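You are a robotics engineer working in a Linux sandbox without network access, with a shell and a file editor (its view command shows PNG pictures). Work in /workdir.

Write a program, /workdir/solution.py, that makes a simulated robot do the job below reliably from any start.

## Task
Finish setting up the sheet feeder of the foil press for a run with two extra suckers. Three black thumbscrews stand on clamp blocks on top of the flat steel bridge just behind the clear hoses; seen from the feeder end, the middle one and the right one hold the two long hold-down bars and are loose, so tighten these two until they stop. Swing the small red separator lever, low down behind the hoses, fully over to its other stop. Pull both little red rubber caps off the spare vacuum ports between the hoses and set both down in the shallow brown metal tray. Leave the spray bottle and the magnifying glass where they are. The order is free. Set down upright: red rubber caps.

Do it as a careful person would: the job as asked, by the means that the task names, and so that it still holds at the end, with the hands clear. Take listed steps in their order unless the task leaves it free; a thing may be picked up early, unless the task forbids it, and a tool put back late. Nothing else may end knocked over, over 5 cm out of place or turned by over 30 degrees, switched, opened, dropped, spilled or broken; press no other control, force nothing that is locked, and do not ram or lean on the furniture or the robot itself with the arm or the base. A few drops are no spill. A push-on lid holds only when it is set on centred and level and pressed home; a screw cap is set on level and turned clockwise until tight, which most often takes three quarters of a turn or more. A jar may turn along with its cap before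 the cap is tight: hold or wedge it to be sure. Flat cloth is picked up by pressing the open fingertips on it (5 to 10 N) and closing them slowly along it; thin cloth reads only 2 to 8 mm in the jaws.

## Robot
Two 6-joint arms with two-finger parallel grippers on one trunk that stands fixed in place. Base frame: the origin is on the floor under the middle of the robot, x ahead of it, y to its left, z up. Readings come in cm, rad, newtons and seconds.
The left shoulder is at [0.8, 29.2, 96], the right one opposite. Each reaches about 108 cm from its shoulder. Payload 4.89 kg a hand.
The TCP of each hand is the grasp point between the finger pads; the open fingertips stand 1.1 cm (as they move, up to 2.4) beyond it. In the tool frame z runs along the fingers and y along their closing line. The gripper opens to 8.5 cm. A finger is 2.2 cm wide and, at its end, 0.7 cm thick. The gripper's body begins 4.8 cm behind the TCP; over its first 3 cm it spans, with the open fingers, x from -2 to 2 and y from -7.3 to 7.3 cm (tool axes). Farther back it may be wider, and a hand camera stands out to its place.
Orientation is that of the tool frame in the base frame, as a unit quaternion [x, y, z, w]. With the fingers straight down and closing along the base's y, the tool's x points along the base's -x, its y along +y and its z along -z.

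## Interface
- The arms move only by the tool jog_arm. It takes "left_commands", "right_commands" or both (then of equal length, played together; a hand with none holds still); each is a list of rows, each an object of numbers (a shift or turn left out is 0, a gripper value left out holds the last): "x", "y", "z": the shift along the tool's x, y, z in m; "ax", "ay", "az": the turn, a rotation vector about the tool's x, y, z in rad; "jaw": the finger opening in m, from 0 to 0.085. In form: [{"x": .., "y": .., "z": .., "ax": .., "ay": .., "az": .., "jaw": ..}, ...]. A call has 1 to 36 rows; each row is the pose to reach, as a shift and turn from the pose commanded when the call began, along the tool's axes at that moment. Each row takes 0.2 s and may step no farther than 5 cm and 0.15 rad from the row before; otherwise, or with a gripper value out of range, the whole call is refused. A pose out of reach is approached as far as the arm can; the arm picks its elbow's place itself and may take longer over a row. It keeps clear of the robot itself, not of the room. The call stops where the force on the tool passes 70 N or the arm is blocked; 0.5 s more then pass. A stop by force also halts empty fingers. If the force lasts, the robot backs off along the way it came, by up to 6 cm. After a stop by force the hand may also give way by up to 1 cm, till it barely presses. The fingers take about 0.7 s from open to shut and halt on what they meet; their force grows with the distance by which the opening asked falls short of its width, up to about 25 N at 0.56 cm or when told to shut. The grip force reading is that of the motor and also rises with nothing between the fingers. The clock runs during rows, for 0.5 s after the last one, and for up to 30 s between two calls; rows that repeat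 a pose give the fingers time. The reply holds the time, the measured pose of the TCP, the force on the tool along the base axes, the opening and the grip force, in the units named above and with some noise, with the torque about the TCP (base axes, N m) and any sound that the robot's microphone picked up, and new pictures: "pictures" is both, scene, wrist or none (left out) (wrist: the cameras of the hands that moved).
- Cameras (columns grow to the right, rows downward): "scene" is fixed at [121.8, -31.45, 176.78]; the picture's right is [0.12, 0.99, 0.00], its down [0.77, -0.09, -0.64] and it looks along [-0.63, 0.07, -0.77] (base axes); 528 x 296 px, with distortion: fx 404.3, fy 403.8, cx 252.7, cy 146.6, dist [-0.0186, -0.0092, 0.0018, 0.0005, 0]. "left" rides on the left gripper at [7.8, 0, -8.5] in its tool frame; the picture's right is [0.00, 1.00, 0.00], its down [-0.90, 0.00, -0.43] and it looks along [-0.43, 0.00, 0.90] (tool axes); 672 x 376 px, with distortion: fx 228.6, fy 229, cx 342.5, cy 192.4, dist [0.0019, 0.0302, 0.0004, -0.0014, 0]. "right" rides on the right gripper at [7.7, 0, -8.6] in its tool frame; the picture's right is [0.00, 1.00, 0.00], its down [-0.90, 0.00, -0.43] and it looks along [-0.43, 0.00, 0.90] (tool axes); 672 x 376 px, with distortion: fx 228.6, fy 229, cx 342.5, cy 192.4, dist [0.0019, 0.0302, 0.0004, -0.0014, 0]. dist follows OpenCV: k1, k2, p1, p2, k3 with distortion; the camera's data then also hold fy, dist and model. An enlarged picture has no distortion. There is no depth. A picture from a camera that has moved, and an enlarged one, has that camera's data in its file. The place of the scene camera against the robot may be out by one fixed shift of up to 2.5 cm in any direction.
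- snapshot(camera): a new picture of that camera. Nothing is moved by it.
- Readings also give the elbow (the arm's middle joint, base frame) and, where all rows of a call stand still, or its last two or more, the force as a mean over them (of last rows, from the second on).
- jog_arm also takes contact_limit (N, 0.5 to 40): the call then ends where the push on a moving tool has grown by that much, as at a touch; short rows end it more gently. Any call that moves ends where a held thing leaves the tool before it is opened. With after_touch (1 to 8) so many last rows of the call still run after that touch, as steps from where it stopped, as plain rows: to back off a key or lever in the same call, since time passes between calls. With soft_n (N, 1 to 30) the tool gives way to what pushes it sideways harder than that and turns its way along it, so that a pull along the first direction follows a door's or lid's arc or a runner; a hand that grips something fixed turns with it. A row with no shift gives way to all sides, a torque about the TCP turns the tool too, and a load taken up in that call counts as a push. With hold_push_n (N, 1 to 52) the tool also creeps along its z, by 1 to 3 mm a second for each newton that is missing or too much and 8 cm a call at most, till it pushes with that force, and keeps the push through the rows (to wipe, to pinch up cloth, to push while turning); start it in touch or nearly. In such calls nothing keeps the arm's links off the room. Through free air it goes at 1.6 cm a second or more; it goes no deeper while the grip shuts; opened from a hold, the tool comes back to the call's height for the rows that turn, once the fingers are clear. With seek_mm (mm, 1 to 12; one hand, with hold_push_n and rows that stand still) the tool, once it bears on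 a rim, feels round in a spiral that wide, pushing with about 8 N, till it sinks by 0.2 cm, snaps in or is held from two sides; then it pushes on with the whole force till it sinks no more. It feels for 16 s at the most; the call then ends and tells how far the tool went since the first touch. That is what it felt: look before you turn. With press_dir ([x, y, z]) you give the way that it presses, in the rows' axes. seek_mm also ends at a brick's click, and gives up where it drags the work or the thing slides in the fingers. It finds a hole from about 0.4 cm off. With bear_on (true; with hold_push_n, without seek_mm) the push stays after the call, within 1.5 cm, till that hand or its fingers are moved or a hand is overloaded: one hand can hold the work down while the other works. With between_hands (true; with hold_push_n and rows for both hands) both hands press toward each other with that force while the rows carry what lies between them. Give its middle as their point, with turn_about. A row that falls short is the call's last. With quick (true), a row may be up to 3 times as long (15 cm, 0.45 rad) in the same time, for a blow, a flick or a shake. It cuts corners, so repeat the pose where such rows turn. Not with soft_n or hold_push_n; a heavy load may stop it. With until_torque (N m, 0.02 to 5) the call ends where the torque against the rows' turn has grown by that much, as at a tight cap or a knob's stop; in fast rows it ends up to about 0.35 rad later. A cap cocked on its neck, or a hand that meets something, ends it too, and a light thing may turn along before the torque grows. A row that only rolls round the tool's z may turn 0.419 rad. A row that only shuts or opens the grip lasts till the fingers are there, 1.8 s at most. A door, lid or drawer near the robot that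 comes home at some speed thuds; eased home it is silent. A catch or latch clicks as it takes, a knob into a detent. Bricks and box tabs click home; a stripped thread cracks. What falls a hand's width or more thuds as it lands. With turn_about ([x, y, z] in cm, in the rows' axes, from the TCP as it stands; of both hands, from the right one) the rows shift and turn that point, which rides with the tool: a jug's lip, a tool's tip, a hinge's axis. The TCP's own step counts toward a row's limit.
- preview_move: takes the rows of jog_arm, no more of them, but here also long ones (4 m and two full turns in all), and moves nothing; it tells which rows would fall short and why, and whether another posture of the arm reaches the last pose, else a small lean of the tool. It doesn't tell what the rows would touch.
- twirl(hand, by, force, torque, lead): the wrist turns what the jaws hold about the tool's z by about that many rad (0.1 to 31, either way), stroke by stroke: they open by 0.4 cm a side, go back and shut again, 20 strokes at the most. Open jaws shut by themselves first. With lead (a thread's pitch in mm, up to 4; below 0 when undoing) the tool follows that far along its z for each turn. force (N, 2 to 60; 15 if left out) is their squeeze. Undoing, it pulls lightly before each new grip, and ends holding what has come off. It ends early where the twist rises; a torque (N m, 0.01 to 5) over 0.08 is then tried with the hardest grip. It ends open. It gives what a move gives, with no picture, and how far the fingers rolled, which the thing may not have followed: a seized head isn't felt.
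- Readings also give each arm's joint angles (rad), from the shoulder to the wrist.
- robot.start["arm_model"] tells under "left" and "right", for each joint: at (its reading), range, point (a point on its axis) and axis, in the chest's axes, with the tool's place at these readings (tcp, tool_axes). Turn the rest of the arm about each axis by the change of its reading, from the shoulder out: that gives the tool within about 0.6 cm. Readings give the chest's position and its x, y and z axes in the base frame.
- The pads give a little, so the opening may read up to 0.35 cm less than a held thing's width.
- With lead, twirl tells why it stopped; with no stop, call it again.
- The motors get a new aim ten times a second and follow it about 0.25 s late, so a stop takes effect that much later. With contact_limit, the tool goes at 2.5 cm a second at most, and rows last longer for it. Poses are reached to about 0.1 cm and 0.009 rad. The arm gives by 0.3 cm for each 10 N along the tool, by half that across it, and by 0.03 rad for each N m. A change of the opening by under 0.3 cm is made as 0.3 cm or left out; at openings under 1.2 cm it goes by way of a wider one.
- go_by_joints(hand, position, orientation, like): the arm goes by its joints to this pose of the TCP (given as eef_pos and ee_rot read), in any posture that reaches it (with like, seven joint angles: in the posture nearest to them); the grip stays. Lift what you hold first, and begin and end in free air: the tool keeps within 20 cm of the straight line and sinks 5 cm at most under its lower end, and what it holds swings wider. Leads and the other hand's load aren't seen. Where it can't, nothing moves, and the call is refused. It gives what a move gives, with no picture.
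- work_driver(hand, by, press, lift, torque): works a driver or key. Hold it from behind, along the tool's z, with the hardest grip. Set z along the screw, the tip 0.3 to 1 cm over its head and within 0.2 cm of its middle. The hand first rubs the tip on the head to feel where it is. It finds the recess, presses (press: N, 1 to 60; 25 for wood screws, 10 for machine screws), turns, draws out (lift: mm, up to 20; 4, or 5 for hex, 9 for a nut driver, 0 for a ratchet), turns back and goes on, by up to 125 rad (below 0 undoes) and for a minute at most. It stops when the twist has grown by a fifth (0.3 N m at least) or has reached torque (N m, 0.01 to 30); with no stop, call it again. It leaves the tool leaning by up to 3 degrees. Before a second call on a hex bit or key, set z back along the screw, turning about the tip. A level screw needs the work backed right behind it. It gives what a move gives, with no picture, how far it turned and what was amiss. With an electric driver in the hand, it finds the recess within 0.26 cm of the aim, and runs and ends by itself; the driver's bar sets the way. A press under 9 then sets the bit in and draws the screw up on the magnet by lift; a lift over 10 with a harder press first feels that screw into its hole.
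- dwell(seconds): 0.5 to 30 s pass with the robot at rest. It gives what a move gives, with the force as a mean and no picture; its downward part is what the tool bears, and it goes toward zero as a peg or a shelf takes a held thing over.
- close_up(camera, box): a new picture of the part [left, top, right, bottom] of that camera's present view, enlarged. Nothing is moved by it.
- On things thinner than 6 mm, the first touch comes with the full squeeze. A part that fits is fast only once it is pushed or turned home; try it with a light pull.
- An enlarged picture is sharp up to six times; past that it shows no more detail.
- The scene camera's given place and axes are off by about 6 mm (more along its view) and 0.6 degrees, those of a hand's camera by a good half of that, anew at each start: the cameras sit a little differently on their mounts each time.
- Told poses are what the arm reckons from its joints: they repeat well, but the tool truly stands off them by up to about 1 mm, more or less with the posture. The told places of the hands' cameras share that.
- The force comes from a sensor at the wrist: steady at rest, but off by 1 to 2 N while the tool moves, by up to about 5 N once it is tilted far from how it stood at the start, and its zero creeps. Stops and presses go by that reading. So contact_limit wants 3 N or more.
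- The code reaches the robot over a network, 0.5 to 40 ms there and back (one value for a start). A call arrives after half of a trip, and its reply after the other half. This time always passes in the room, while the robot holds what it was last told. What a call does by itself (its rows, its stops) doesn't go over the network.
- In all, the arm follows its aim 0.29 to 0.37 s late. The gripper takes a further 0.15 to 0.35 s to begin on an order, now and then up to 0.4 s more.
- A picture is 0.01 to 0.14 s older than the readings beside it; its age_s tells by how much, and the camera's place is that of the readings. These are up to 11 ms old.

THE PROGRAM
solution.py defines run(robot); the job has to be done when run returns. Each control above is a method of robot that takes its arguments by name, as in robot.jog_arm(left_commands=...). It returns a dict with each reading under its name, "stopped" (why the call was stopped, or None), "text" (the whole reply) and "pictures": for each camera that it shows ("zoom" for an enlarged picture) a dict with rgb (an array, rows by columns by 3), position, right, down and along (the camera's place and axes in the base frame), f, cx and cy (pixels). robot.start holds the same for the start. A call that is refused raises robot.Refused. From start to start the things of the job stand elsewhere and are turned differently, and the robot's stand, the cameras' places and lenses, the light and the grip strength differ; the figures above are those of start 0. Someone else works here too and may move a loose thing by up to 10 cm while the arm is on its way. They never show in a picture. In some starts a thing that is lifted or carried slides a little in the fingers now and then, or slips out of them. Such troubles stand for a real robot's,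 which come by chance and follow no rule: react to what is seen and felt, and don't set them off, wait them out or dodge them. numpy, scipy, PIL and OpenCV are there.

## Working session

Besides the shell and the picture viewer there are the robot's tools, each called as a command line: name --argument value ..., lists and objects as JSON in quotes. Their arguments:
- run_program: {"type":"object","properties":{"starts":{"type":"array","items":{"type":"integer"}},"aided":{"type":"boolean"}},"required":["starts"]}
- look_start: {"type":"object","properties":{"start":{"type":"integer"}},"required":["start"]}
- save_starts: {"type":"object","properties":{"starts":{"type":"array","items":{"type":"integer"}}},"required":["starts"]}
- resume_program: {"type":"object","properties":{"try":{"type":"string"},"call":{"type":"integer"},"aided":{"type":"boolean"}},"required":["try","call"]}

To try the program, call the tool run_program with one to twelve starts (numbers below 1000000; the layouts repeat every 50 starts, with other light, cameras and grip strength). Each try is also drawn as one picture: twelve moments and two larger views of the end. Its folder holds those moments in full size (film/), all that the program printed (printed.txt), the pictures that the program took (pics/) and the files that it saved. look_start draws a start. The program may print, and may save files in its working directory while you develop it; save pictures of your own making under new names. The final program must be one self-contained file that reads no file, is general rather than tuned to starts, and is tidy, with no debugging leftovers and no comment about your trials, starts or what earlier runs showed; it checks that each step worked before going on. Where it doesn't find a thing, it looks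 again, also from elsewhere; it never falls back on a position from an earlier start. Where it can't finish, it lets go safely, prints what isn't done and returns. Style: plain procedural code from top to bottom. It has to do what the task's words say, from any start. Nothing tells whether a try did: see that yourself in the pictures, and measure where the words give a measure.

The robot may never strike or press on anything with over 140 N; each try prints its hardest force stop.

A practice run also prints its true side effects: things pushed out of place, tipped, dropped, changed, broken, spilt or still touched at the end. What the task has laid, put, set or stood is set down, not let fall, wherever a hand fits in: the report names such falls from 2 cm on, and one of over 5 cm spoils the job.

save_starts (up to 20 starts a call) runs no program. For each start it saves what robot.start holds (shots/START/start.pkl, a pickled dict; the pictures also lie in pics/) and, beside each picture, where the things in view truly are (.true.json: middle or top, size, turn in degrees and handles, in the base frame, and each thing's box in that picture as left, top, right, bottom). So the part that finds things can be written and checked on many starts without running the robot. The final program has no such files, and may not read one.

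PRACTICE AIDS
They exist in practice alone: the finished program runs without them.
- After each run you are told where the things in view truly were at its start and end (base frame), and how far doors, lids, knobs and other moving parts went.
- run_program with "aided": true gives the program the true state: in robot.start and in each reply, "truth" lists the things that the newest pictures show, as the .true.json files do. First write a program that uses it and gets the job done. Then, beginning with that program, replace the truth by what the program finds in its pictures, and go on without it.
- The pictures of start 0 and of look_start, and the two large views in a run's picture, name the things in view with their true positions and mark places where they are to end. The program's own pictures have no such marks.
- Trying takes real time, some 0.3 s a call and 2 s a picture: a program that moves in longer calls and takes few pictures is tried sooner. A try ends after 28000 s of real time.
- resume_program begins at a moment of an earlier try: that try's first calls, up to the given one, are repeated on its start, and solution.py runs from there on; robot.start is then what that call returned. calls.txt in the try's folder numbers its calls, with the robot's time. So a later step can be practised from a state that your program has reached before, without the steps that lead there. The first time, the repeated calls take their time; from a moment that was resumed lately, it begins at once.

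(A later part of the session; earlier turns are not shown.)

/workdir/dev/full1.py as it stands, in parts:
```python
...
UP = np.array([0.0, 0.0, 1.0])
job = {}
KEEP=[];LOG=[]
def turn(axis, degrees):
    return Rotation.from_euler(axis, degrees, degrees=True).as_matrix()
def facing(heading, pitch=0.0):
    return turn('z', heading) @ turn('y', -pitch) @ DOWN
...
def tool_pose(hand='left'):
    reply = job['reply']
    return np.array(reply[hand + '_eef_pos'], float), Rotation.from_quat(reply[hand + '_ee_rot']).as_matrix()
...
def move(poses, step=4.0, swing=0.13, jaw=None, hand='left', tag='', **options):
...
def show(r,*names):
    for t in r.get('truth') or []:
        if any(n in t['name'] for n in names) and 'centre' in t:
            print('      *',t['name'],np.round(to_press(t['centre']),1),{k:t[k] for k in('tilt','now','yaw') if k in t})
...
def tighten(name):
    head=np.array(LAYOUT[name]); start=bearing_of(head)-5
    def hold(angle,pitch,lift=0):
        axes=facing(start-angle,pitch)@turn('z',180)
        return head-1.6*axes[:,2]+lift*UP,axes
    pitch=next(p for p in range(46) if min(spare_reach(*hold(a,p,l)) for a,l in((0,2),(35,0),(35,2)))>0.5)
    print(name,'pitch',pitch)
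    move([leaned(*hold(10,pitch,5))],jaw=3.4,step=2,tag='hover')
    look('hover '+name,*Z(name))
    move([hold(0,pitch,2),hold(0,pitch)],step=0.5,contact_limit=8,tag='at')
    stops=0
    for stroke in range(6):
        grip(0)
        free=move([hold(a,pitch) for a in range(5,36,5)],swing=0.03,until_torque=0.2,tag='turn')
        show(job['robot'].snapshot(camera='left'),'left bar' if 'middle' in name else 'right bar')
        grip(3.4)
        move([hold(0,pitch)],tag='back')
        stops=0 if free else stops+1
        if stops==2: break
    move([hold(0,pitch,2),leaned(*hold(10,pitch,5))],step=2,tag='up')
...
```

```bash
cd /workdir; grep -v 'spray\|magni\|parts tray' runs/010_start54/printed.txt | cut -c1-190 | head -84 | grep -v '^grip'
```

```text
        t1.4 at [ 38.75   1.57 137.96] err [ 0.02  0.03 -0.04] F [-0.2 -0.2 -0.2] T [ 0.02 -0.01 -0.03] w 8.51 0.0
        t2.7 at [ 17.56  81.57 137.97] err [ 0.   -0.06 -0.03] F [-0.1  0.1  0.1] T [-0.01 -0.03  0.  ] w 8.51 0.1
        t6.0 at [ 31.91 -42.01 138.04] err [-0.09 -0.01  0.04] F [0.2 0.1 0. ] T [-0.03  0.04 -0.03] w 8.51 0.1
survey  t9.8 at [ 44.95  29.91 137.98] err [-0.05 -0.09 -0.02] F [ 0.  -0.1 -0.5] T [0.01 0.02 0.  ] w 8.51 0.0
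survey  t12.8 at [ 38.    55.03 138.01] err [0.   0.03 0.01] F [ 0.4 -0.3  0.2] T [0.06 0.06 0.01] w 8.51 0.1
v0      t15.4 at [-23.98   4.07 128.  ] err [0.02 0.07 0.  ] F [0.2 0.8 0.2] T [-0.11  0.04  0.01] w 8.51 0.1
v5      t18.2 at [-24.99   7.98 111.05] err [ 0.01 -0.02  0.05] F [ 0.2 -0.2  1.9] T [ 0.04  0.18 -0.01] w 8.51 0.0
v2      t21.5 at [-12.05   5.09 117.97] err [-0.05  0.09 -0.03] F [-0.5 -0.1 -0.1] T [ 0.01 -0.08  0.  ] w 8.51 0.1
v3      t26.0 at [ -9.95  -0.02 118.04] err [ 0.05 -0.02  0.04] F [0.4 0.3 0.1] T [-0.04  0.05  0.  ] w 8.51 0.0
v4      t29.2 at [ -5.01   7.04 117.  ] err [-0.01  0.04  0.  ] F [ 0.1 -0.7  0.2] T [0.11 0.01 0.  ] w 8.51 0.0
in      t32.3 at [  0.99   9.07 111.98] err [-0.01  0.07 -0.02] F [-0.4 -0.1  0.9] T [ 0.01 -0.08  0.  ] w 3.4 0.1
middle thumbscrew pitch 0
hover   t34.0 at [ -0.01  10.58 103.7 ] err [-0.01  0.08  0.  ] F [0.1 0.3 0.2] T [-0.04 -0.01  0.  ] w 3.37 0.0
at      t38.1 at [-0.01 10.53 98.69] err [-0.01  0.03 -0.01] F [-0.3  0.  -0.3] T [-0.   -0.06  0.01] w 3.37 0.1
turn    t44.7 at [-0.02 10.49 98.69] err [-0.02 -0.01 -0.01] F [-0.4 -0.2  0.2] T [ 0.08 -0.25  0.02] w 2.11 24.1
      * near left bar thumbscrew [ 0.  10.5 96.8] {'now': 24.3}
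back    t48.0 at [-0.01 10.48 98.7 ] err [-0.01 -0.02  0.  ] F [-0.1 -0.6  0.8] T [ 0.08 -0.02  0.  ] w 3.4 0.2
turn    t53.9 at [-0.01 10.48 98.7 ] err [-0.01 -0.02  0.  ] F [-0.4  0.1  0.2] T [ 0.03 -0.11 -0.02] w 2.11 24.2 stopped in row 19 (left hand): the torque grew by the amount
      * near left bar thumbscrew [ 0.  10.5 96.8] {'now': 1.4}
back    t56.9 at [-0.01 10.48 98.71] err [-0.01 -0.02  0.01] F [-0.1 -0.4  0.2] T [ 0.06 -0.01  0.01] w 3.4 0.2
turn    t59.6 at [-0.01 10.48 98.71] err [-0.01 -0.02  0.01] F [0.1 0.2 0.5] T [-0.04 -0.04 -0.03] w 2.15 24.1 stopped in row 3 (left hand): the torque grew by the amount 
      * near left bar thumbscrew [ 0.  10.5 96.8] {'now': 1.0}
back    t62.0 at [-0.01 10.48 98.72] err [-0.01 -0.02  0.02] F [-0.2 -0.2  0.3] T [ 0.03 -0.03  0.01] w 3.4 0.0
up      t63.5 at [ -0.03  10.47 103.69] err [-0.03 -0.03 -0.01] F [ 0.3 -0.3  0. ] T [ 0.05  0.02 -0.01] w 3.4 0.0
right thumbscrew pitch 0
hover   t65.4 at [  0.01  -0.03 103.73] err [ 0.01 -0.03 -0.02] F [ 0.1 -0.1 -0.5] T [ 0.01  0.04 -0.01] w 3.4 0.0
at      t69.5 at [-0.01  0.   98.76] err [-0.01  0.    0.01] F [ 0.4 -0.4  0.3] T [0.04 0.04 0.02] w 3.4 0.0
turn    t75.9 at [-0.01  0.01 98.75] err [-0.01  0.01  0.  ] F [-1.  -0.1  1. ] T [ 0.06 -0.13  0.02] w 2.15 24.1
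      * near right bar thumbscrew [ 0.   0.  96.9] {'now': 25.1}
back    t79.1 at [-0.01  0.01 98.74] err [-0.01  0.01 -0.01] F [-0.4 -0.6  0.4] T [ 0.08 -0.04  0.01] w 3.44 0.0
turn    t84.8 at [-0.01  0.01 98.74] err [-0.01  0.01 -0.01] F [ 0.1 -0.4  0.5] T [ 0.    0.17 -0.02] w 2.15 23.6 stopped in row 18 (left hand): the torque grew by the amount
      * near right bar thumbscrew [ 0.   0.  96.9] {'now': 1.5}
back    t87.8 at [-0.01  0.01 98.73] err [-0.01  0.01 -0.02] F [ 0.1 -0.3  0.7] T [ 0.04 -0.01  0.  ] w 3.44 0.0
turn    t90.3 at [-0.02 -0.01 98.73] err [-0.02 -0.01 -0.02] F [0.4 0.4 0.6] T [-0.17  0.13 -0.03] w 2.18 23.4 stopped in row 3 (left hand): the torque grew by the amount 
      * near right bar thumbscrew [ 0.   0.  96.9] {'now': 1.6}
back    t92.8 at [-0.02 -0.01 98.73] err [-0.02 -0.01 -0.02] F [-0.1 -0.2  0.4] T [ 0.03 -0.03  0.01] w 3.44 0.2
up      t94.3 at [  0.     0.   103.76] err [0.   0.   0.01] F [-0.1 -0.1  0.1] T [ 0.01 -0.03  0.  ] w 3.44 0.1
in      t96.4 at [ -0.99  -1.02 103.02] err [ 0.01 -0.02  0.02] F [ 0.4 -0.1  0.4] T [0.01 0.04 0.01] w 2.04 0.0
in      t98.3 at [ -5.97  -0.21 100.94] err [ 0.03 -0.03  0.05] F [ 0.4 -0.5 -0.3] T [0.08 0.01 0.  ] w 2.04 0.0
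at      t101.9 at [-7.71 -0.24 96.92] err [ 0.    0.04 -0.03] F [ 0.7 -0.4 -0.5] T [ 0.06  0.09 -0.01] w 2.04 0.0
push    t107.0 at [-5.39 -0.1  96.46] err [-0.3  -0.02  0.38] F [-0.9  0.1  1.5] T [ 0.1  -0.03  0.01] w 2.04 0.2 heard: click stopped in row 22 (left hand): the force on the tool changed
off     t109.1 at [ -6.12  -0.17 101.38] err [-0.13  0.01 -0.01] F [ 0.7 -0.4 -0.1] T [ 0.06  0.08 -0.01] w 2.04 0.0
      * red separator lever [-7.6 -1.  92.2] {'now': 40.0}
out     t114.1 at [ -9.94   0.13 118.02] err [0.06 0.13 0.02] F [ 0.8 -0.2  0.2] T [0.06 0.1  0.  ] w 2.04 0.1
toc     t120.8 at [-24.97   6.09 116.02] err [0.03 0.09 0.02] F [ 0.3 -0.6  2. ] T [0.07 0.16 0.02] w 1.81 0.1
pre     t123.3 at [-21.39   4.84 100.33] err [-0.1   0.09  0.01] F [-0.1 -1.5  2.1] T [0.13 0.23 0.15] w 1.81 0.1
at      t127.2 at [-17.27   4.77  99.69] err [ 0.07  0.02 -0.01] F [ 0.1 -1.8  2.2] T [0.13 0.26 0.16] w 1.81 0.0
pull    t131.2 at [-17.82   4.77 101.18] err [ 0.09  0.02 -0.01] F [ 0.4 -1.5  1.2] T [0.14 0.16 0.12] w 1.04 23.9
out     t132.9 at [-22.79   4.69 101.2 ] err [ 0.06 -0.06  0.01] F [ 0.4 -1.5  2.2] T [0.14 0.27 0.13] w 1.04 24.1
      * right red port cap [-21.1   4.7  99.7] {'tilt': 22, 'yaw': -43.0}
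      * left red port cap [-15.6  11.9  98.2] {'tilt': 21, 'yaw': -46.0}
lift    t135.3 at [-24.91   3.78 110.23] err [-0.06  0.03  0.04] F [ 0.2 -1.2  1.4] T [0.12 0.16 0.09] w 1.04 23.8
tray    t138.4 at [-30.6  -15.52 113.43] err [ 0.   -0.02  0.03] F [-0.1 -0.4  0.1] T [ 0.08 -0.02  0.02] w 1.04 23.7
      * right red port cap [-30.6 -15.8 111.1] {'tilt': 21, 'yaw': -117.0}
      * left red port cap [-15.6  11.9  98.2] {'tilt': 21, 'yaw': -46.0}
heading -90
over    t141.5 at [-28.55 -19.46 103.71] err [0.06 0.02 0.07] F [ 0.3 -0.8 -0.3] T [ 0.11 -0.04 -0.01] w 1.04 24.4
      * right red port cap [-28.6 -20.5 101.8] {'tilt': 3, 'yaw': -134.0}
      * left red port cap [-15.6  11.9  98.2] {'tilt': 21, 'yaw': -46.0}
down    t146.7 at [-28.6  -19.45 102.2 ] err [0.02 0.03 0.66] F [ 0.6 -1.2  0.6] T [ 0.13 -0.03 -0.02] w 1.04 24.2 stopped in row 18 (left hand): the force on the tool changed
up      t149.4 at [-28.66 -19.57 105.11] err [-0.04 -0.09 -0.03] F [ 0.8 -1.6 -0.6] T [ 0.15  0.01 -0.08] w 2.04 0.1
      * right red port cap [-28.6 -20.6 100.2] {'tilt': 1, 'yaw': -134.0}
      * left red port cap [-15.6  11.9  98.2] {'tilt': 21, 'yaw': -46.0}
up      t151.3 at [-28.58 -19.42 108.13] err [ 0.04  0.06 -0.01] F [ 0.2 -1.1 -0.2] T [ 0.12 -0.05 -0.02] w 2.04 0.1
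tray    t152.8 at [-30.55 -15.47 113.47] err [0.07 0.1  0.07] F [-0.  -0.7  0.4] T [ 0.14 -0.06  0.02] w 2.04 0.0
      * right red port cap [-28.6 -20.6 100.2] {'tilt': 1, 'yaw': -134.0}
      * left red port cap [-15.6  11.9  98.2] {'tilt': 21, 'yaw': -46.0}
toc     t156.7 at [-26.98   3.97 114.  ] err [ 0.02 -0.03  0.  ] F [-0.4 -0.7  2.1] T [0.1  0.1  0.04] w 2.04 0.1
pre     t159.2 at [-21.04  10.35 100.35] err [-0.01  0.01 -0.07] F [-0.1 -2.1  2.4] T [0.09 0.29 0.2 ] w 1.7 0.0
```

```bash
cd /workdir; python3 - <<'E'
s=open('dev/full1.py').read()
s=s.replace("""        show(job['robot'].snapshot(camera='left'),'left bar' if 'middle' in name else 'right bar')
""","""        if not free:
            y=job['axes'].T@tool_pose()[1][:,1]; y0=hold(0,pitch)[1][:,1]
            got=np.degrees(np.arctan2(y0[1]*y[0]-y0[0]*y[1],y0[:2]@y[:2]))
            move([hold(got+7,pitch)]*2,swing=0.04,tag=f'nudge{got:.0f}')
        show(job['robot'].snapshot(camera='left'),'left bar' if 'middle' in name else 'right bar')
""")
s=s.replace("job = {}\n","job = {}\nOUT=open('log.txt','w')\nimport builtins\ndef print(*a): builtins.print(*a,file=OUT,flush=True)\n")
open('dev/full1.py','w').write(s)
E
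cp dev/full1.py solution.py
```

```text
(no output)
```

run_program --starts '[58,109,156,203,267,321,388,419]' --aided true

```text
start 58: the program ran to its end; ended at 197 s after 143 calls; force stops 0; side effects: none; picture: runs/011_start58/film.png
truly, at the start (base frame, cm): near left bar thumbscrew middle [89.6, 6.0, 96.8], turned to 60.0 degrees (shut 0.0, open 120.0); red separator lever middle [81.0, -5.5, 92.6], turned to 0.0 degrees (shut 0.0, open 40.0); near right bar thumbscrew middle [89.6, -4.5, 96.9], turned to 60.0 degrees (shut 0.0, open 120.0); shallow parts tray top [59.0, -26.0, 99.4], turned -90.0 degrees; left red port cap middle [74.0, 7.4, 98.2], turned -91.0 degrees; spray bottle middle [44.8, -36.1, 101.5], turned 126.0 degrees; magnifying glass middle [44.0, -57.0, 88.9], turned -85.0 degrees; spray bottle trigger middle [47.0, -39.1, 110.5], turned to -0.0 degrees (shut 0.0, open 20.0); shallow parts tray middle [59.0, -26.0, 99.7], turned -90.0 degrees; right sucker hose middle [75.6, -7.9, 101.6]; main vacuum hose middle [78.9, -19.4, 101.3]; middle sucker hose middle [75.7, 2.7, 102.2]
truly, at the end (base frame, cm): near left bar thumbscrew middle [89.6, 6.0, 96.8], turned to -0.0 degrees (shut 0.0, open 120.0); red separator lever middle [81.9, -5.5, 92.2], turned to 40.0 degrees (shut 0.0, open 40.0); near right bar thumbscrew middle [89.6, -4.5, 96.9], turned to -0.0 degrees (shut 0.0, open 120.0); right red port cap middle [61.0, -25.0, 100.2], turned -180.0 degrees; shallow parts tray top [59.0, -26.0, 99.4], turned -90.0 degrees; left red port cap middle [57.0, -25.1, 100.2], turned 163.0 degrees; spray bottle middle [44.8, -36.1, 101.5], turned 126.0 degrees; magnifying glass middle [44.0, -57.0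, 88.9], turned -85.0 degrees; spray bottle trigger middle [47.0, -39.1, 110.5], turned to -0.0 degrees (shut 0.0, open 20.0); right sucker hose middle [75.6, -7.9, 101.6]; middle sucker hose middle [75.7, 2.7, 102.2]; shallow parts tray middle [59.0, -26.0, 99.7], turned -90.0 degrees; left sucker hose middle [75.7, 12.6, 101.2]; main vacuum hose middle [78.9, -19.4, 101.3]; sucker bar middle [74.8, 0.3, 89.8], slid to -0.02 (shut 0.0, open 0.8); sucker carriage middle [75.2, 1.6, 90.2], slid to -0.0 (shut 0.0, open 5.0)
truly, parts that move: near left bar thumbscrew turns from 0 (shut) to 120 (open) degrees: 60 at the start, -0 to 60 on the way, -0 at the end; red separator lever turns from 0 (shut) to 40 (open) degrees: 0 at the start, 0 to 40 on the way, 40 at the end; near right bar thumbscrew turns from 0 (shut) to 120 (open) degrees: 60 at the start, -0 to 60.1 on the way, -0 at the end; spray bottle trigger turns from 0 (shut) to 20 (open) degrees: -0 at the start, -0 to -0 on the way, -0 at the end; sucker carriage slides from 0 (shut) to 50 (open) mm: -0 at the start, -0 to -0 on the way, -0 at the end; sucker bar slides from 0 (shut) to 8 (open) mm: -0.2 at the start, -0.2 to -0.2 on the way, -0.2 at the end; pile table slides from 0 (shut) to -100 (open) mm: -0 at the start, -0 to -0 on the way, -0 at the end; middle strap thumbscrew turns from 0 (shut) to 120 (open) degrees: 0 at the start, 0 to 0 on the way, 0 at the end

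start 109: the program ran to its end; ended at 200 s after 143 calls; force stops 0; side effects: none; picture: runs/011_start109/film.png
truly, at the start (base frame, cm): near left bar thumbscrew middle [89.6, 6.0, 96.8], turned to 60.0 degrees (shut 0.0, open 120.0); red separator lever middle [81.0, -5.5, 92.6], turned to 0.0 degrees (shut 0.0, open 40.0); near right bar thumbscrew middle [89.6, -4.5, 96.9], turned to 60.0 degrees (shut 0.0, open 120.0); right red port cap middle [74.0, 0.3, 98.2], turned -91.0 degrees; shallow parts tray top [59.0, -26.0, 99.4], turned -90.0 degrees; left red port cap middle [74.0, 7.4, 98.2], turned -91.0 degrees; spray bottle middle [42.3, -49.3, 101.5], turned 168.0 degrees; magnifying glass middle [43.9, -64.2, 88.9], turned -87.0 degrees; shallow parts tray middle [59.0, -26.0, 99.7], turned -90.0 degrees; spray bottle trigger middle [45.9, -50.0, 110.5], turned to -0.0 degrees (shut 0.0, open 20.0)
truly, at the end (base frame, cm): near left bar thumbscrew middle [89.6, 6.0, 96.8], turned to 0.0 degrees (shut 0.0, open 120.0); red separator lever middle [81.9, -5.5, 92.2], turned to 40.0 degrees (shut 0.0, open 40.0); near right bar thumbscrew middle [89.6, -4.5, 96.9], turned to -0.0 degrees (shut 0.0, open 120.0); right red port cap middle [61.0, -25.1, 100.2], turned -179.0 degrees; shallow parts tray top [59.0, -26.0, 99.4], turned -90.0 degrees; left red port cap middle [57.0, -25.1, 100.2], turned 163.0 degrees; spray bottle middle [42.3, -49.3, 101.5], turned 168.0 degrees; magnifying glass middle [43.9, -64.2, 88.9], turned -87.0 degrees; spray bottle trigger middle [45.9, -50.0, 110.5], turned to -0.0 degrees (shut 0.0, open 20.0); right sucker hose middle [75.6, -7.9, 101.6]; middle sucker hose middle [75.7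, 2.7, 102.2]; shallow parts tray middle [59.0, -26.0, 99.7], turned -90.0 degrees; left sucker hose middle [75.7, 12.6, 101.2]; main vacuum hose middle [78.9, -19.4, 101.3]; sucker bar middle [74.8, 0.3, 89.8], slid to -0.02 (shut 0.0, open 0.8); sucker carriage middle [75.2, 1.6, 90.2], slid to -0.0 (shut 0.0, open 5.0)
truly, parts that move: near left bar thumbscrew turns from 0 (shut) to 120 (open) degrees: 60 at the start, -0 to 60.2 on the way, 0 at the end; red separator lever turns from 0 (shut) to 40 (open) degrees: 0 at the start, 0 to 40 on the way, 40 at the end; near right bar thumbscrew turns from 0 (shut) to 120 (open) degrees: 60 at the start, 0 to 60.5 on the way, -0 at the end; spray bottle trigger turns from 0 (shut) to 20 (open) degrees: -0 at the start, -0 to -0 on the way, -0 at the end; sucker carriage slides from 0 (shut) to 50 (open) mm: -0 at the start, -0 to -0 on the way, -0 at the end; sucker bar slides from 0 (shut) to 8 (open) mm: -0.2 at the start, -0.2 to -0.2 on the way, -0.2 at the end; pile table slides from 0 (shut) to -100 (open) mm: -0 at the start, -0 to -0 on the way, -0 at the end; middle strap thumbscrew turns from 0 (shut) to 120 (open) degrees: 0 at the start, 0 to 0 on the way, 0 at the end

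start 156: the program ran to its end; ended at 200 s after 143 calls; force stops 0; side effects: none; picture: runs/011_start156/film.png
truly, at the start (base frame, cm): near left bar thumbscrew middle [62.6, 71.1, 96.8], turned to 60.0 degrees (shut 0.0, open 120.0); red separator lever middle [64.7, 57.0, 92.6], turned to 0.0 degrees (shut 0.0, open 40.0); near right bar thumbscrew middle [70.1, 63.7, 96.9], turned to 60.0 degrees (shut 0.0, open 120.0); right red port cap middle [55.7, 56.1, 98.2], turned -46.0 degrees; shallow parts tray top [63.6, 26.9, 99.4], turned -45.0 degrees; left red port cap middle [50.7, 61.1, 98.2], turned -46.0 degrees; spray bottle middle [61.6, 6.6, 101.5], turned 15.0 degrees; magnifying glass middle [75.0, -5.6, 88.9], turned -40.0 degrees; spray bottle trigger middle [58.0, 5.6, 110.5], turned to -0.0 degrees (shut 0.0, open 20.0); middle sucker hose middle [55.1, 59.0, 102.2]; left sucker hose middle [48.2, 66.0, 101.2]; right sucker hose middle [62.5, 51.4, 101.6]; shallow parts tray middle [63.6, 26.9, 99.7], turned -45.0 degrees; grey sensor cable middle [47.1, 75.2, 99.1]; blank cream card middle [51.9, 53.4, 87.0], its own corners [[33.9, 56.4, 87.0], [54.9, 35.4, 87.0], [69.8, 50.3, 87.0], [48.8, 71.3, 87.0]], 100% lying open; sucker carriage middle [55.6, 57.9, 90.2], slid to -0.0 (shut 0.0, open 5.0)
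truly, at the end (base frame, cm): near left bar thumbscrew middle [62.6, 71.1, 96.8], turned to 0.0 degrees (shut 0.0, open 120.0); red separator lever middle [65.3, 57.6, 92.2], turned to 40.0 degrees (shut 0.0, open 40.0); near right bar thumbscrew middle [70.1, 63.7, 96.9], turned to -0.0 degrees (shut 0.0, open 120.0); right red port cap middle [64.4, 28.8, 100.2], turned -135.0 degrees; shallow parts tray top [63.7, 26.9, 99.4], turned -45.0 degrees; left red port cap middle [61.5, 26.0, 100.2], turned -155.0 degrees; spray bottle middle [61.6, 6.6, 101.5], turned 15.0 degrees; magnifying glass middle [75.0, -5.6, 88.9], turned -40.0 degrees; right sucker hose middle [62.5, 51.4, 101.6]; middle sucker hose middle [55.1, 59.0, 102.2]; shallow parts tray middle [63.7, 26.9, 99.7], turned -45.0 degrees; left sucker hose middle [48.2, 66.0, 101.2]; main vacuum hose middle [73.1, 45.6, 101.3]; spray bottle trigger middle [58.0, 5.6, 110.5], turned to -0.0 degrees (shut 0.0, open 20.0); sucker bar middle [56.3, 56.7, 89.8], slid to -0.02 (shut 0.0, open 0.8); sucker carriage middle [55.6, 57.9, 90.2], slid to -0.0 (shut 0.0, open 5.0)
truly, parts that move: near left bar thumbscrew turns from 0 (shut) to 120 (open) degrees: 60 at the start, -0 to 60 on the way, 0 at the end; red separator lever turns from 0 (shut) to 40 (open) degrees: 0 at the start, 0 to 40 on the way, 40 at the end; near right bar thumbscrew turns from 0 (shut) to 120 (open) degrees: 60 at the start, -0 to 60.1 on the way, -0 at the end; spray bottle trigger turns from 0 (shut) to 20 (open) degrees: -0 at the start, -0 to -0 on the way, -0 at the end; sucker carriage slides from 0 (shut) to 50 (open) mm: -0 at the start, -0 to -0 on the way, -0 at the end; sucker bar slides from 0 (shut) to 8 (open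) mm: -0.2 at the start, -0.2 to -0.2 on the way, -0.2 at the end; pile table slides from 0 (shut) to -100 (open) mm: -0 at the start, -0 to -0 on the way, -0 at the end; middle strap thumbscrew turns from 0 (shut) to 120 (open) degrees: 0 at the start, 0 to 0 on the way, 0 at the end

start 203: the program ran to its end; ended at 200 s after 143 calls; force stops 0; side effects: none; picture: runs/011_start203/film.png
truly, at the start (base frame, cm): near left bar thumbscrew middle [55.6, 71.1, 96.8], turned to 60.0 degrees (shut 0.0, open 120.0); red separator lever middle [57.6, 56.9, 92.6], turned to 0.0 degrees (shut 0.0, open 40.0); near right bar thumbscrew middle [63.0, 63.7, 96.9], turned to 60.0 degrees (shut 0.0, open 120.0); right red port cap middle [48.6, 56.1, 98.2], turned -46.0 degrees; shallow parts tray top [56.6, 26.9, 99.4], turned -45.0 degrees; left red port cap middle [43.6, 61.1, 98.2], turned -46.0 degrees; spray bottle middle [51.1, 10.2, 101.5], turned 156.0 degrees; magnifying glass middle [64.8, -4.9, 88.9], turned 149.0 degrees; spray bottle trigger middle [54.4, 8.7, 110.5], turned to -0.0 degrees (shut 0.0, open 20.0); blue suction knob middle [35.5, 87.9, 107.2], turned to 0.0 degrees (shut -120.0, open 120.0); shallow parts tray middle [56.6, 26.9, 99.7], turned -45.0 degrees; grey sensor cable middle [40.1, 75.2, 99.1]; left sucker hose middle [41.1, 66.0, 101.2]; spare clamp thumbscrew middle [47.0, 79.8, 96.9], turned to 0.0 degrees (shut 0.0, open 120.0); spare bridge clamp middle [47.6, 79.7, 94.2], slid to 0.0 (shut 0.0, open 2.0); middle sucker hose middle [48.0, 59.0, 102.2]
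truly, at the end (base frame, cm): near left bar thumbscrew middle [55.6, 71.1, 96.8], turned to -0.0 degrees (shut 0.0, open 120.0); red separator lever middle [58.3, 57.6, 92.2], turned to 40.0 degrees (shut 0.0, open 40.0); near right bar thumbscrew middle [63.0, 63.7, 96.9], turned to -0.0 degrees (shut 0.0, open 120.0); right red port cap middle [57.4, 29.0, 100.2], turned -133.0 degrees; shallow parts tray top [56.6, 26.9, 99.4], turned -45.0 degrees; left red port cap middle [54.5, 26.1, 100.2], turned -154.0 degrees; spray bottle middle [51.1, 10.2, 101.5], turned 156.0 degrees; magnifying glass middle [64.8, -4.9, 88.9], turned 149.0 degrees; right sucker hose middle [55.5, 51.4, 101.6]; middle sucker hose middle [48.0, 59.0, 102.2]; shallow parts tray middle [56.6, 26.9, 99.7], turned -45.0 degrees; left sucker hose middle [41.1, 66.0, 101.2]; main vacuum hose middle [66.0, 45.6, 101.3]; spray bottle trigger middle [54.4, 8.7, 110.5], turned to -0.0 degrees (shut 0.0, open 20.0); sucker bar middle [49.2, 56.6, 89.8], slid to -0.02 (shut 0.0, open 0.8); sucker carriage middle [48.5, 57.9, 90.2], slid to -0.0 (shut 0.0, open 5.0)
truly, parts that move: near left bar thumbscrew turns from 0 (shut) to 120 (open) degrees: 60 at the start, -0 to 60 on the way, -0 at the end; red separator lever turns from 0 (shut) to 40 (open) degrees: 0 at the start, 0 to 40 on the way, 40 at the end; near right bar thumbscrew turns from 0 (shut) to 120 (open) degrees: 60 at the start, -0 to 60.1 on the way, -0 at the end; spray bottle trigger turns from 0 (shut) to 20 (open) degrees: -0 at the start, -0 to -0 on the way, -0 at the end; blue suction knob turns from -120 (shut) to 120 (open) degrees: 0 at the start, 0 to 0 on the way, 0 at the end; spare clamp thumbscrew turns from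 0 (shut) to 120 (open) degrees: 0 at the start, 0 to 0 on the way, 0 at the end; spare bridge clamp slides from 0 (shut) to 20 (open) mm: 0 at the start, 0 to 0 on the way, 0 at the end; sucker carriage slides from 0 (shut) to 50 (open) mm: -0 at the start, -0 to -0 on the way, -0 at the end

start 267: the program ran to its end; ended at 195 s after 143 calls; force stops 0; side effects: none; picture: runs/011_start267/film.png
truly, at the start (base frame, cm): near left bar thumbscrew middle [55.6, 71.1, 96.8], turned to 60.0 degrees (shut 0.0, open 120.0); red separator lever middle [57.6, 56.9, 92.6], turned to 0.0 degrees (shut 0.0, open 40.0); near right bar thumbscrew middle [63.0, 63.7, 96.9], turned to 60.0 degrees (shut 0.0, open 120.0); right red port cap middle [48.6, 56.1, 98.2], turned -46.0 degrees; shallow parts tray top [56.6, 26.9, 99.4], turned -45.0 degrees; left red port cap middle [43.6, 61.1, 98.2], turned -46.0 degrees; spray bottle middle [52.2, 9.9, 101.5], turned -144.0 degrees; magnifying glass middle [64.6, -2.1, 88.9], turned 142.0 degrees; middle sucker hose middle [48.0, 59.0, 102.2]; right sucker hose middle [55.4, 51.4, 101.6]; spray bottle trigger middle [55.2, 12.1, 110.5], turned to -0.0 degrees (shut 0.0, open 20.0); left sucker hose middle [41.1, 66.0, 101.2]; sucker carriage middle [48.5, 57.9, 90.2], slid to -0.0 (shut 0.0, open 5.0); sucker bar middle [49.2, 56.6, 89.8], slid to -0.02 (shut 0.0, open 0.8); main vacuum hose middle [66.0, 45.6, 101.3]; blank cream card middle [44.8, 53.3, 87.0], its own corners [[26.9, 56.4, 87.0], [47.9, 35.4, 87.0], [62.7, 50.3, 87.0], [41.7, 71.3, 87.0]], 100% lying open
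truly, at the end (base frame, cm): near left bar thumbscrew middle [55.6, 71.1, 96.8], turned to -0.0 degrees (shut 0.0, open 120.0); red separator lever middle [58.3, 57.6, 92.2], turned to 40.0 degrees (shut 0.0, open 40.0); near right bar thumbscrew middle [63.0, 63.7, 96.9], turned to 0.1 degrees (shut 0.0, open 120.0); right red port cap middle [57.3, 28.9, 100.2], turned -134.0 degrees; shallow parts tray top [56.6, 26.9, 99.4], turned -45.0 degrees; left red port cap middle [54.6, 26.1, 100.2], turned -155.0 degrees; spray bottle middle [52.2, 9.9, 101.5], turned -144.0 degrees; magnifying glass middle [64.6, -2.1, 88.9], turned 142.0 degrees; right sucker hose middle [55.4, 51.4, 101.6]; middle sucker hose middle [48.0, 59.0, 102.2]; shallow parts tray middle [56.6, 26.9, 99.7], turned -45.0 degrees; left sucker hose middle [41.1, 66.0, 101.2]; spray bottle trigger middle [55.2, 12.1, 110.5], turned to -0.0 degrees (shut 0.0, open 20.0); main vacuum hose middle [66.0, 45.6, 101.3]; sucker bar middle [49.2, 56.6, 89.8], slid to -0.02 (shut 0.0, open 0.8); sucker carriage middle [48.5, 57.9, 90.2], slid to -0.0 (shut 0.0, open 5.0)
truly, parts that move: near left bar thumbscrew turns from 0 (shut) to 120 (open) degrees: 60 at the start, -0 to 60 on the way, -0 at the end; red separator lever turns from 0 (shut) to 40 (open) degrees: 0 at the start, 0 to 40 on the way, 40 at the end; near right bar thumbscrew turns from 0 (shut) to 120 (open) degrees: 60 at the start, -0 to 60 on the way, 0.1 at the end; spray bottle trigger turns from 0 (shut) to 20 (open) degrees: -0 at the start, -0 to -0 on the way, -0 at the end; sucker carriage slides from 0 (shut) to 50 (open) mm: -0 at the start, -0 to -0 on the way, -0 at the end; sucker bar slides from 0 (shut) to 8 (open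) mm: -0.2 at the start, -0.2 to -0.2 on the way, -0.2 at the end; pile table slides from 0 (shut) to -100 (open) mm: -0 at the start, -0 to -0 on the way, -0 at the end; middle strap thumbscrew turns from 0 (shut) to 120 (open) degrees: 0 at the start, 0 to 0 on the way, 0 at the end

start 321: the program ran to its end; ended at 204 s after 143 calls; force stops 0; side effects: none; picture: runs/011_start321/film.png
truly, at the start (base frame, cm): near left bar thumbscrew middle [59.1, 74.7, 96.8], turned to 60.0 degrees (shut 0.0, open 120.0); red separator lever middle [61.2, 60.5, 92.6], turned to 0.0 degrees (shut 0.0, open 40.0); near right bar thumbscrew middle [66.6, 67.2, 96.9], turned to 60.0 degrees (shut 0.0, open 120.0); right red port cap middle [52.2, 59.6, 98.2], turned -46.0 degrees; shallow parts tray top [60.1, 30.4, 99.4], turned -45.0 degrees; left red port cap middle [47.1, 64.6, 98.2], turned -46.0 degrees; spray bottle middle [56.3, 13.0, 101.5], turned 76.0 degrees; magnifying glass middle [88.8, -17.4, 88.9], turned 15.0 degrees; spray bottle trigger middle [55.4, 9.4, 110.5], turned to -0.0 degrees (shut 0.0, open 20.0); blue suction knob middle [39.1, 91.5, 107.2], turned to 0.0 degrees (shut -120.0, open 120.0); grey sensor cable middle [43.6, 78.7, 99.1]; left sucker hose middle [44.6, 69.5, 101.2]; shallow parts tray middle [60.1, 30.4, 99.7], turned -45.0 degrees; spare clamp thumbscrew middle [50.5, 83.3, 96.9], turned to 0.0 degrees (shut 0.0, open 120.0); spare bridge clamp middle [51.1, 83.2, 94.2], slid to 0.0 (shut 0.0, open 2.0); middle sucker hose middle [51.6, 62.5, 102.2]
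truly, at the end (base frame, cm): near left bar thumbscrew middle [59.1, 74.6, 96.8], turned to -0.0 degrees (shut 0.0, open 120.0); red separator lever middle [61.8, 61.1, 92.2], turned to 40.0 degrees (shut 0.0, open 40.0); near right bar thumbscrew middle [66.6, 67.2, 96.9], turned to -0.0 degrees (shut 0.0, open 120.0); right red port cap middle [53.0, 30.1, 71.7], turned -133.0 degrees; shallow parts tray top [59.7, 30.0, 99.4], turned -44.0 degrees; left red port cap middle [57.5, 29.2, 100.2], turned -155.0 degrees; spray bottle middle [56.3, 13.0, 101.5], turned 76.0 degrees; magnifying glass middle [88.8, -17.4, 88.9], turned 15.0 degrees; right sucker hose middle [59.0, 54.9, 101.6]; middle sucker hose middle [51.6, 62.5, 102.2]; shallow parts tray middle [59.7, 30.0, 99.7], turned -44.0 degrees; left sucker hose middle [44.6, 69.5, 101.2]; main vacuum hose middle [69.6, 49.1, 101.3]; spray bottle trigger middle [55.4, 9.4, 110.5], turned to -0.0 degrees (shut 0.0, open 20.0); sucker bar middle [52.7, 60.2, 89.8], slid to -0.02 (shut 0.0, open 0.8); sucker carriage middle [52.1, 61.4, 90.2], slid to -0.0 (shut 0.0, open 5.0)
truly, parts that move: near left bar thumbscrew turns from 0 (shut) to 120 (open) degrees: 60 at the start, -0 to 60 on the way, -0 at the end; red separator lever turns from 0 (shut) to 40 (open) degrees: 0 at the start, 0 to 40 on the way, 40 at the end; near right bar thumbscrew turns from 0 (shut) to 120 (open) degrees: 60 at the start, -0 to 60 on the way, -0 at the end; spray bottle trigger turns from 0 (shut) to 20 (open) degrees: -0 at the start, -0 to -0 on the way, -0 at the end; blue suction knob turns from -120 (shut) to 120 (open) degrees: 0 at the start, 0 to 0 on the way, 0 at the end; spare clamp thumbscrew turns from 0 (shut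) to 120 (open) degrees: 0 at the start, 0 to 0 on the way, 0 at the end; spare bridge clamp slides from 0 (shut) to 20 (open) mm: 0 at the start, 0 to 0 on the way, 0 at the end; sucker carriage slides from 0 (shut) to 50 (open) mm: -0 at the start, -0 to -0 on the way, -0 at the end

start 388: the program ran to its end; ended at 192 s after 143 calls; force stops 0; side effects: none; picture: runs/011_start388/film.png
truly, at the start (base frame, cm): near left bar thumbscrew middle [62.6, 71.1, 96.8], turned to 60.0 degrees (shut 0.0, open 120.0); red separator lever middle [64.7, 57.0, 92.6], turned to 0.0 degrees (shut 0.0, open 40.0); near right bar thumbscrew middle [70.1, 63.7, 96.9], turned to 60.0 degrees (shut 0.0, open 120.0); right red port cap middle [55.7, 56.1, 98.2], turned -46.0 degrees; shallow parts tray top [63.6, 26.9, 99.4], turned -45.0 degrees; left red port cap middle [50.7, 61.1, 98.2], turned -46.0 degrees; spray bottle middle [60.1, 13.1, 101.5], turned 137.0 degrees; magnifying glass middle [78.6, -10.7, 88.9], turned -65.0 degrees; spray bottle trigger middle [62.7, 10.6, 110.5], turned to -0.0 degrees (shut 0.0, open 20.0); middle sucker hose middle [55.1, 59.0, 102.2]; left sucker hose middle [48.2, 66.0, 101.2]; right sucker hose middle [62.5, 51.4, 101.6]; shallow parts tray middle [63.6, 26.9, 99.7], turned -45.0 degrees; grey sensor cable middle [47.1, 75.2, 99.1]; blank cream card middle [51.9, 53.4, 87.0], its own corners [[33.9, 56.4, 87.0], [54.9, 35.4, 87.0], [69.8, 50.3, 87.0], [48.8, 71.3, 87.0]], 100% lying open; sucker carriage middle [55.6, 57.9, 90.2], slid to -0.0 (shut 0.0, open 5.0)
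truly, at the end (base frame, cm): near left bar thumbscrew middle [62.6, 71.1, 96.8], turned to -0.0 degrees (shut 0.0, open 120.0); red separator lever middle [65.3, 57.6, 92.2], turned to 40.0 degrees (shut 0.0, open 40.0); near right bar thumbscrew middle [70.1, 63.7, 96.9], turned to -0.0 degrees (shut 0.0, open 120.0); right red port cap middle [64.3, 29.1, 100.2], turned -135.0 degrees; shallow parts tray top [63.6, 26.9, 99.4], turned -45.0 degrees; left red port cap middle [61.5, 26.2, 100.2], turned -154.0 degrees; spray bottle middle [60.1, 13.1, 101.5], turned 137.0 degrees; magnifying glass middle [78.6, -10.7, 88.9], turned -65.0 degrees; right sucker hose middle [62.5, 51.4, 101.6]; middle sucker hose middle [55.1, 59.0, 102.2]; shallow parts tray middle [63.6, 26.9, 99.7], turned -45.0 degrees; left sucker hose middle [48.2, 66.0, 101.2]; main vacuum hose middle [73.1, 45.6, 101.3]; spray bottle trigger middle [62.7, 10.6, 110.5], turned to -0.0 degrees (shut 0.0, open 20.0); sucker bar middle [56.3, 56.7, 89.8], slid to -0.02 (shut 0.0, open 0.8); sucker carriage middle [55.6, 57.9, 90.2], slid to -0.0 (shut 0.0, open 5.0)
truly, parts that move: near left bar thumbscrew turns from 0 (shut) to 120 (open) degrees: 60 at the start, -0 to 60 on the way, -0 at the end; red separator lever turns from 0 (shut) to 40 (open) degrees: 0 at the start, 0 to 40 on the way, 40 at the end; near right bar thumbscrew turns from 0 (shut) to 120 (open) degrees: 60 at the start, -0 to 60.1 on the way, -0 at the end; spray bottle trigger turns from 0 (shut) to 20 (open) degrees: -0 at the start, -0 to -0 on the way, -0 at the end; sucker carriage slides from 0 (shut) to 50 (open) mm: -0 at the start, -0 to -0 on the way, -0 at the end; sucker bar slides from 0 (shut) to 8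 (open) mm: -0.2 at the start, -0.2 to -0.2 on the way, -0.2 at the end; pile table slides from 0 (shut) to -100 (open) mm: -0 at the start, -0 to -0 on the way, -0 at the end; middle strap thumbscrew turns from 0 (shut) to 120 (open) degrees: 0 at the start, 0 to 0 on the way, 0 at the end

start 419: the program ran to its end; ended at 192 s after 143 calls; force stops 0; side effects: none; picture: runs/011_start419/film.png
truly, at the start (base frame, cm): near left bar thumbscrew middle [89.6, 6.0, 96.8], turned to 60.0 degrees (shut 0.0, open 120.0); red separator lever middle [81.0, -5.5, 92.6], turned to 0.0 degrees (shut 0.0, open 40.0); near right bar thumbscrew middle [89.6, -4.5, 96.9], turned to 60.0 degrees (shut 0.0, open 120.0); shallow parts tray top [59.0, -26.0, 99.4], turned -90.0 degrees; left red port cap middle [74.0, 7.4, 98.2], turned -91.0 degrees; spray bottle middle [44.3, -33.3, 101.5], turned -171.0 degrees; magnifying glass middle [41.9, -57.6, 88.9], turned 91.0 degrees; spray bottle trigger middle [48.0, -32.7, 110.5], turned to -0.0 degrees (shut 0.0, open 20.0); shallow parts tray middle [59.0, -26.0, 99.7], turned -90.0 degrees; left sucker hose middle [75.7, 12.6, 101.2]; main vacuum hose middle [78.9, -19.5, 101.3]; right sucker hose middle [75.6, -7.9, 101.6]; middle sucker hose middle [75.7, 2.7, 102.2]; grey sensor cable middle [81.5, 19.8, 99.1]; ruler middle [68.0, -40.0, 88.1], turned -1.0 degrees; air blast knob middle [80.0, -32.9, 94.2], turned to 0.0 degrees (shut -120.0, open 120.0)
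truly, at the end (base frame, cm): near left bar thumbscrew middle [89.6, 6.0, 96.8], turned to -0.0 degrees (shut 0.0, open 120.0); red separator lever middle [81.9, -5.5, 92.2], turned to 40.0 degrees (shut 0.0, open 40.0); near right bar thumbscrew middle [89.6, -4.5, 96.9], turned to 0.0 degrees (shut 0.0, open 120.0); right red port cap middle [60.9, -25.1, 100.2], turned -180.0 degrees; shallow parts tray top [58.9, -26.0, 99.4], turned -90.0 degrees; left red port cap middle [57.0, -25.1, 100.2], turned 161.0 degrees; spray bottle middle [44.3, -33.3, 101.5], turned -171.0 degrees; magnifying glass middle [41.9, -57.6, 88.9], turned 91.0 degrees; right sucker hose middle [75.6, -7.9, 101.6]; middle sucker hose middle [75.7, 2.7, 102.2]; spray bottle trigger middle [48.0, -32.7, 110.5], turned to -0.0 degrees (shut 0.0, open 20.0); shallow parts tray middle [58.9, -26.0, 99.7], turned -90.0 degrees; left sucker hose middle [75.7, 12.6, 101.2]; main vacuum hose middle [78.9, -19.5, 101.3]; sucker bar middle [74.8, 0.2, 89.8], slid to -0.02 (shut 0.0, open 0.8); sucker carriage middle [75.3, 1.6, 90.2], slid to -0.0 (shut 0.0, open 5.0)
truly, parts that move: near left bar thumbscrew turns from 0 (shut) to 120 (open) degrees: 60 at the start, -0 to 60.2 on the way, -0 at the end; red separator lever turns from 0 (shut) to 40 (open) degrees: 0 at the start, 0 to 40 on the way, 40 at the end; near right bar thumbscrew turns from 0 (shut) to 120 (open) degrees: 60 at the start, -0 to 60.2 on the way, 0 at the end; spray bottle trigger turns from 0 (shut) to 20 (open) degrees: -0 at the start, -0 to -0 on the way, -0 at the end; air blast knob turns from -120 (shut) to 120 (open) degrees: 0 at the start, 0 to 0 on the way, 0 at the end; blue suction knob turns from -120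 (shut) to 120 (open) degrees: 0 at the start, 0 to 0 on the way, 0 at the end; sucker carriage slides from 0 (shut) to 50 (open) mm: -0 at the start, -0 to -0 on the way, -0 at the end; sucker bar slides from 0 (shut) to 8 (open) mm: -0.2 at the start, -0.2 to -0.2 on the way, -0.2 at the end
```

```bash
cd /workdir; grep -v 'spray\|magni' runs/011_start321/log.txt | cut -c1-200 | sed -n '/^pre/,/^toc/p' | head -44; for d in runs/011*; do echo $d $(grep -A0 '^nudge' $d/log.txt | sed 's/.*T \[\(.*\)\] w.*/\1/' | awk '{print $NF}' | tr '\n' ' ') '|' $(grep '^nudge' $d/log.txt | awk '{print $1}' | sed 's/t.*//') '|' $(grep '^grip' $d/log.txt | head -1 | awk '{print $NF}'); done; grep -c 'out of' runs/011*/log.txt
```

```text
pre     t132.7 at [-21.29   4.8  100.35] err [-0.    0.05  0.03] F [-0.3  1.8  0.1] T [-0.18  0.01 -0.33] w 1.84 0.1
at      t136.4 at [-17.27   4.72  99.74] err [ 0.07 -0.03  0.04] F [-1.   1.4 -0.6] T [-0.15 -0.13 -0.28] w 1.84 0.1
grip    t138.1 at [-17.27   4.74  99.73] err [0. 0. 0.] F [-0.8  2.1 -0.7] T [-0.19 -0.12 -0.34] w 1.01 42.0 heard: pop
pull    t140.6 at [-17.91   4.74 101.16] err [ 0.   -0.01 -0.03] F [-0.3  1.8 -0.3] T [-0.17 -0.07 -0.35] w 1.01 41.9
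out     t142.4 at [-22.78   4.7  101.17] err [ 0.08 -0.05 -0.02] F [-0.6  1.8 -0.9] T [-0.18 -0.12 -0.3 ] w 1.01 42.0
      * right red port cap [-21.1   4.7  99.6] {'tilt': 21, 'yaw': -46.0}
      * left red port cap [-15.6  12.   98.2] {'tilt': 21, 'yaw': -46.0}
lift    t145.0 at [-24.87   3.74 110.26] err [-0.02 -0.01  0.07] F [-0.7  1.8 -1.3] T [-0.18 -0.22 -0.35] w 1.01 41.4
tray    t148.1 at [-30.6  -15.54 113.39] err [ 0.   -0.04 -0.01] F [-0.5  1.1 -0.2] T [-0.13 -0.06  0.02] w 0.0 30.0 heard: thud, thud stopped in row 12 (left hand): the held thing left the tool;
      * right red port cap [-35.9 -16.6  71.7] {'tilt': 96, 'yaw': -133.0}
      * left red port cap [-15.6  12.   98.2] {'tilt': 21, 'yaw': -46.0}
      * shallow parts tray [-30.6 -21.4  99.7] {'tilt': 1, 'yaw': -45.0}
heading -90
over    t151.2 at [-28.56 -19.34 103.67] err [ 0.06 -0.    0.03] F [-1.1  0.4  0.1] T [-0.   -0.07  0.15] w 0.0 30.1
      * right red port cap [-35.9 -16.6  71.7] {'tilt': 96, 'yaw': -133.0}
      * left red port cap [-15.6  12.   98.2] {'tilt': 21, 'yaw': -46.0}
      * shallow parts tray [-30.6 -21.4  99.7] {'tilt': 1, 'yaw': -45.0}
down    t156.7 at [-28.64 -19.33 102.05] err [-0.02  0.    0.51] F [-0.5  0.2  0.6] T [0.01 0.01 0.06] w 0.0 31.7 stopped in row 20 (left hand): the force on the tool changed
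grip    t158.4 at [-28.64 -19.32 102.07] err [0. 0. 0.] F [-0.9  0.5  1. ] T [ 0.03 -0.03  0.11] w 2.0 0.2
up      t160.0 at [-28.63 -19.3  105.13] err [-0.01  0.04 -0.01] F [-0.9  0.1 -0.8] T [-0.04 -0.05  0.09] w 2.0 0.0
      * right red port cap [-35.9 -16.6  71.7] {'tilt': 96, 'yaw': -133.0}
      * left red port cap [-15.6  12.   98.2] {'tilt': 21, 'yaw': -46.0}
up      t161.9 at [-28.64 -19.37 108.09] err [-0.03 -0.03 -0.05] F [-1.1  0.4 -0.3] T [-0.01 -0.06  0.1 ] w 2.0 0.1
tray    t163.4 at [-30.67 -15.45 113.4 ] err [-0.05 -0.02  0.  ] F [-0.4 -0.1 -0.1] T [ 0.05 -0.04  0.02] w 2.0 0.2
      * right red port cap [-35.9 -16.6  71.7] {'tilt': 96, 'yaw': -133.0}
      * left red port cap [-15.6  12.   98.2] {'tilt': 21, 'yaw': -46.0}
      * shallow parts tray [-31.2 -21.4  99.7] {'tilt': 1, 'yaw': -44.0}
toc     t167.3 at [-26.98   3.95 114.07] err [ 0.02 -0.05  0.07] F [-0.8  0.9  0. ] T [-0.16 -0.13 -0.12] w 2.0 0.2
pre     t169.9 at [-21.09  10.32 100.43] err [-0.05 -0.02  0.01] F [-0.1  1.1 -0.1] T [-0.16 -0.04 -0.24] w 1.67 0.0
at      t173.8 at [-17.31  11.57  99.76] err [-0.03  0.04  0.04] F [-2.7  2.7  0.1] T [-0.11 -0.09 -0.23] w 1.64 0.2
grip    t175.7 at [-17.25  11.55  99.72] err [0. 0. 0.] F [ 0.1  0.9 -0.5] T [-0.14 -0.06 -0.31] w 1.08 39.1 heard: pop
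pull    t178.2 at [-17.77  11.58 101.22] err [0.08 0.05 0.01] F [ 0.4  1.2 -1.9] T [-0.2  -0.06 -0.39] w 1.08 38.9
out     t180.0 at [-22.54  10.06 101.19] err [ 0.    0.01 -0.02] F [ 0.2  1.5 -0.1] T [-0.14 -0.01 -0.27] w 1.08 38.5
      * right red port cap [-35.9 -16.6  71.7] {'tilt': 96, 'yaw': -133.0}
      * left red port cap [-20.9  10.4  99.6] {'tilt': 21, 'yaw': -45.0}
lift    t182.5 at [-24.61   9.1  110.22] err [-0.07  0.05  0.01] F [-0.1  1.3 -0.5] T [-0.13 -0.08 -0.3 ] w 1.08 38.6
tray    t186.0 at [-31.08 -15.44 113.47] err [ 0.11 -0.01  0.07] F [-0.3  0.   0.2] T [ 0.04 -0.01  0.03] w 1.08 38.4
      * right red port cap [-35.9 -16.6  71.7] {'tilt': 96, 'yaw': -133.0}
      * left red port cap [-31.  -15.8 111.1] {'tilt': 23, 'yaw': -137.0}
      * shallow parts tray [-31.2 -21.4  99.7] {'tilt': 1, 'yaw': -44.0}
heading -90
over    t189.1 at [-33.28 -19.4  103.64] err [-0.09 -0.07  0.  ] F [-1.   0.6  0.1] T [ 0.01 -0.05  0.12] w 1.08 38.8
      * right red port cap [-35.9 -16.6  71.7] {'tilt': 96, 'yaw': -133.0}
      * left red port cap [-33.3 -20.6 101.6] {'tilt': 2, 'yaw': -155.0}
runs/011_start109 0.31 -- 0.14 -- 0.07 -- 0.43 | nudge26 nudge0 nudge26 nudge10 | 32.0
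runs/011_start156 0.26 -- 0.26 -- 0.22 -- 0.33 | nudge25 nudge0 nudge26 nudge14 | 20.5
runs/011_start203 0.28 -- 0.28 -- 0.21 -- 0.2 | nudge26 nudge-0 nudge27 nudge0 | 22.1
runs/011_start267 0.33 -- 0.31 -- 0.24 -- 0.19 | nudge26 nudge-0 nudge25 nudge0 | 23.9
runs/011_start321 0.55 -- 0.46 -- 0.33 -- 0.27 | nudge26 nudge-0 nudge25 nudge0 | 41.9
runs/011_start388 0.43 -- 0.37 -- 0.33 -- 0.25 | nudge25 nudge-0 nudge26 nudge0 | 39.8
runs/011_start419 0.4 -- 0.32 -- 0.2 -- 0.1 | nudge25 nudge1 nudge26 nudge1 | 38.8
runs/011_start58 0.4 -- 0.34 -- 0.23 -- 0.15 | nudge25 nudge-0 nudge26 nudge0 | 40.7
runs/011_start109/log.txt:0
runs/011_start156/log.txt:0
runs/011_start203/log.txt:0
runs/011_start267/log.txt:0
runs/011_start321/log.txt:0
runs/011_start388/log.txt:0
runs/011_start419/log.txt:0
runs/011_start58/log.txt:0
```

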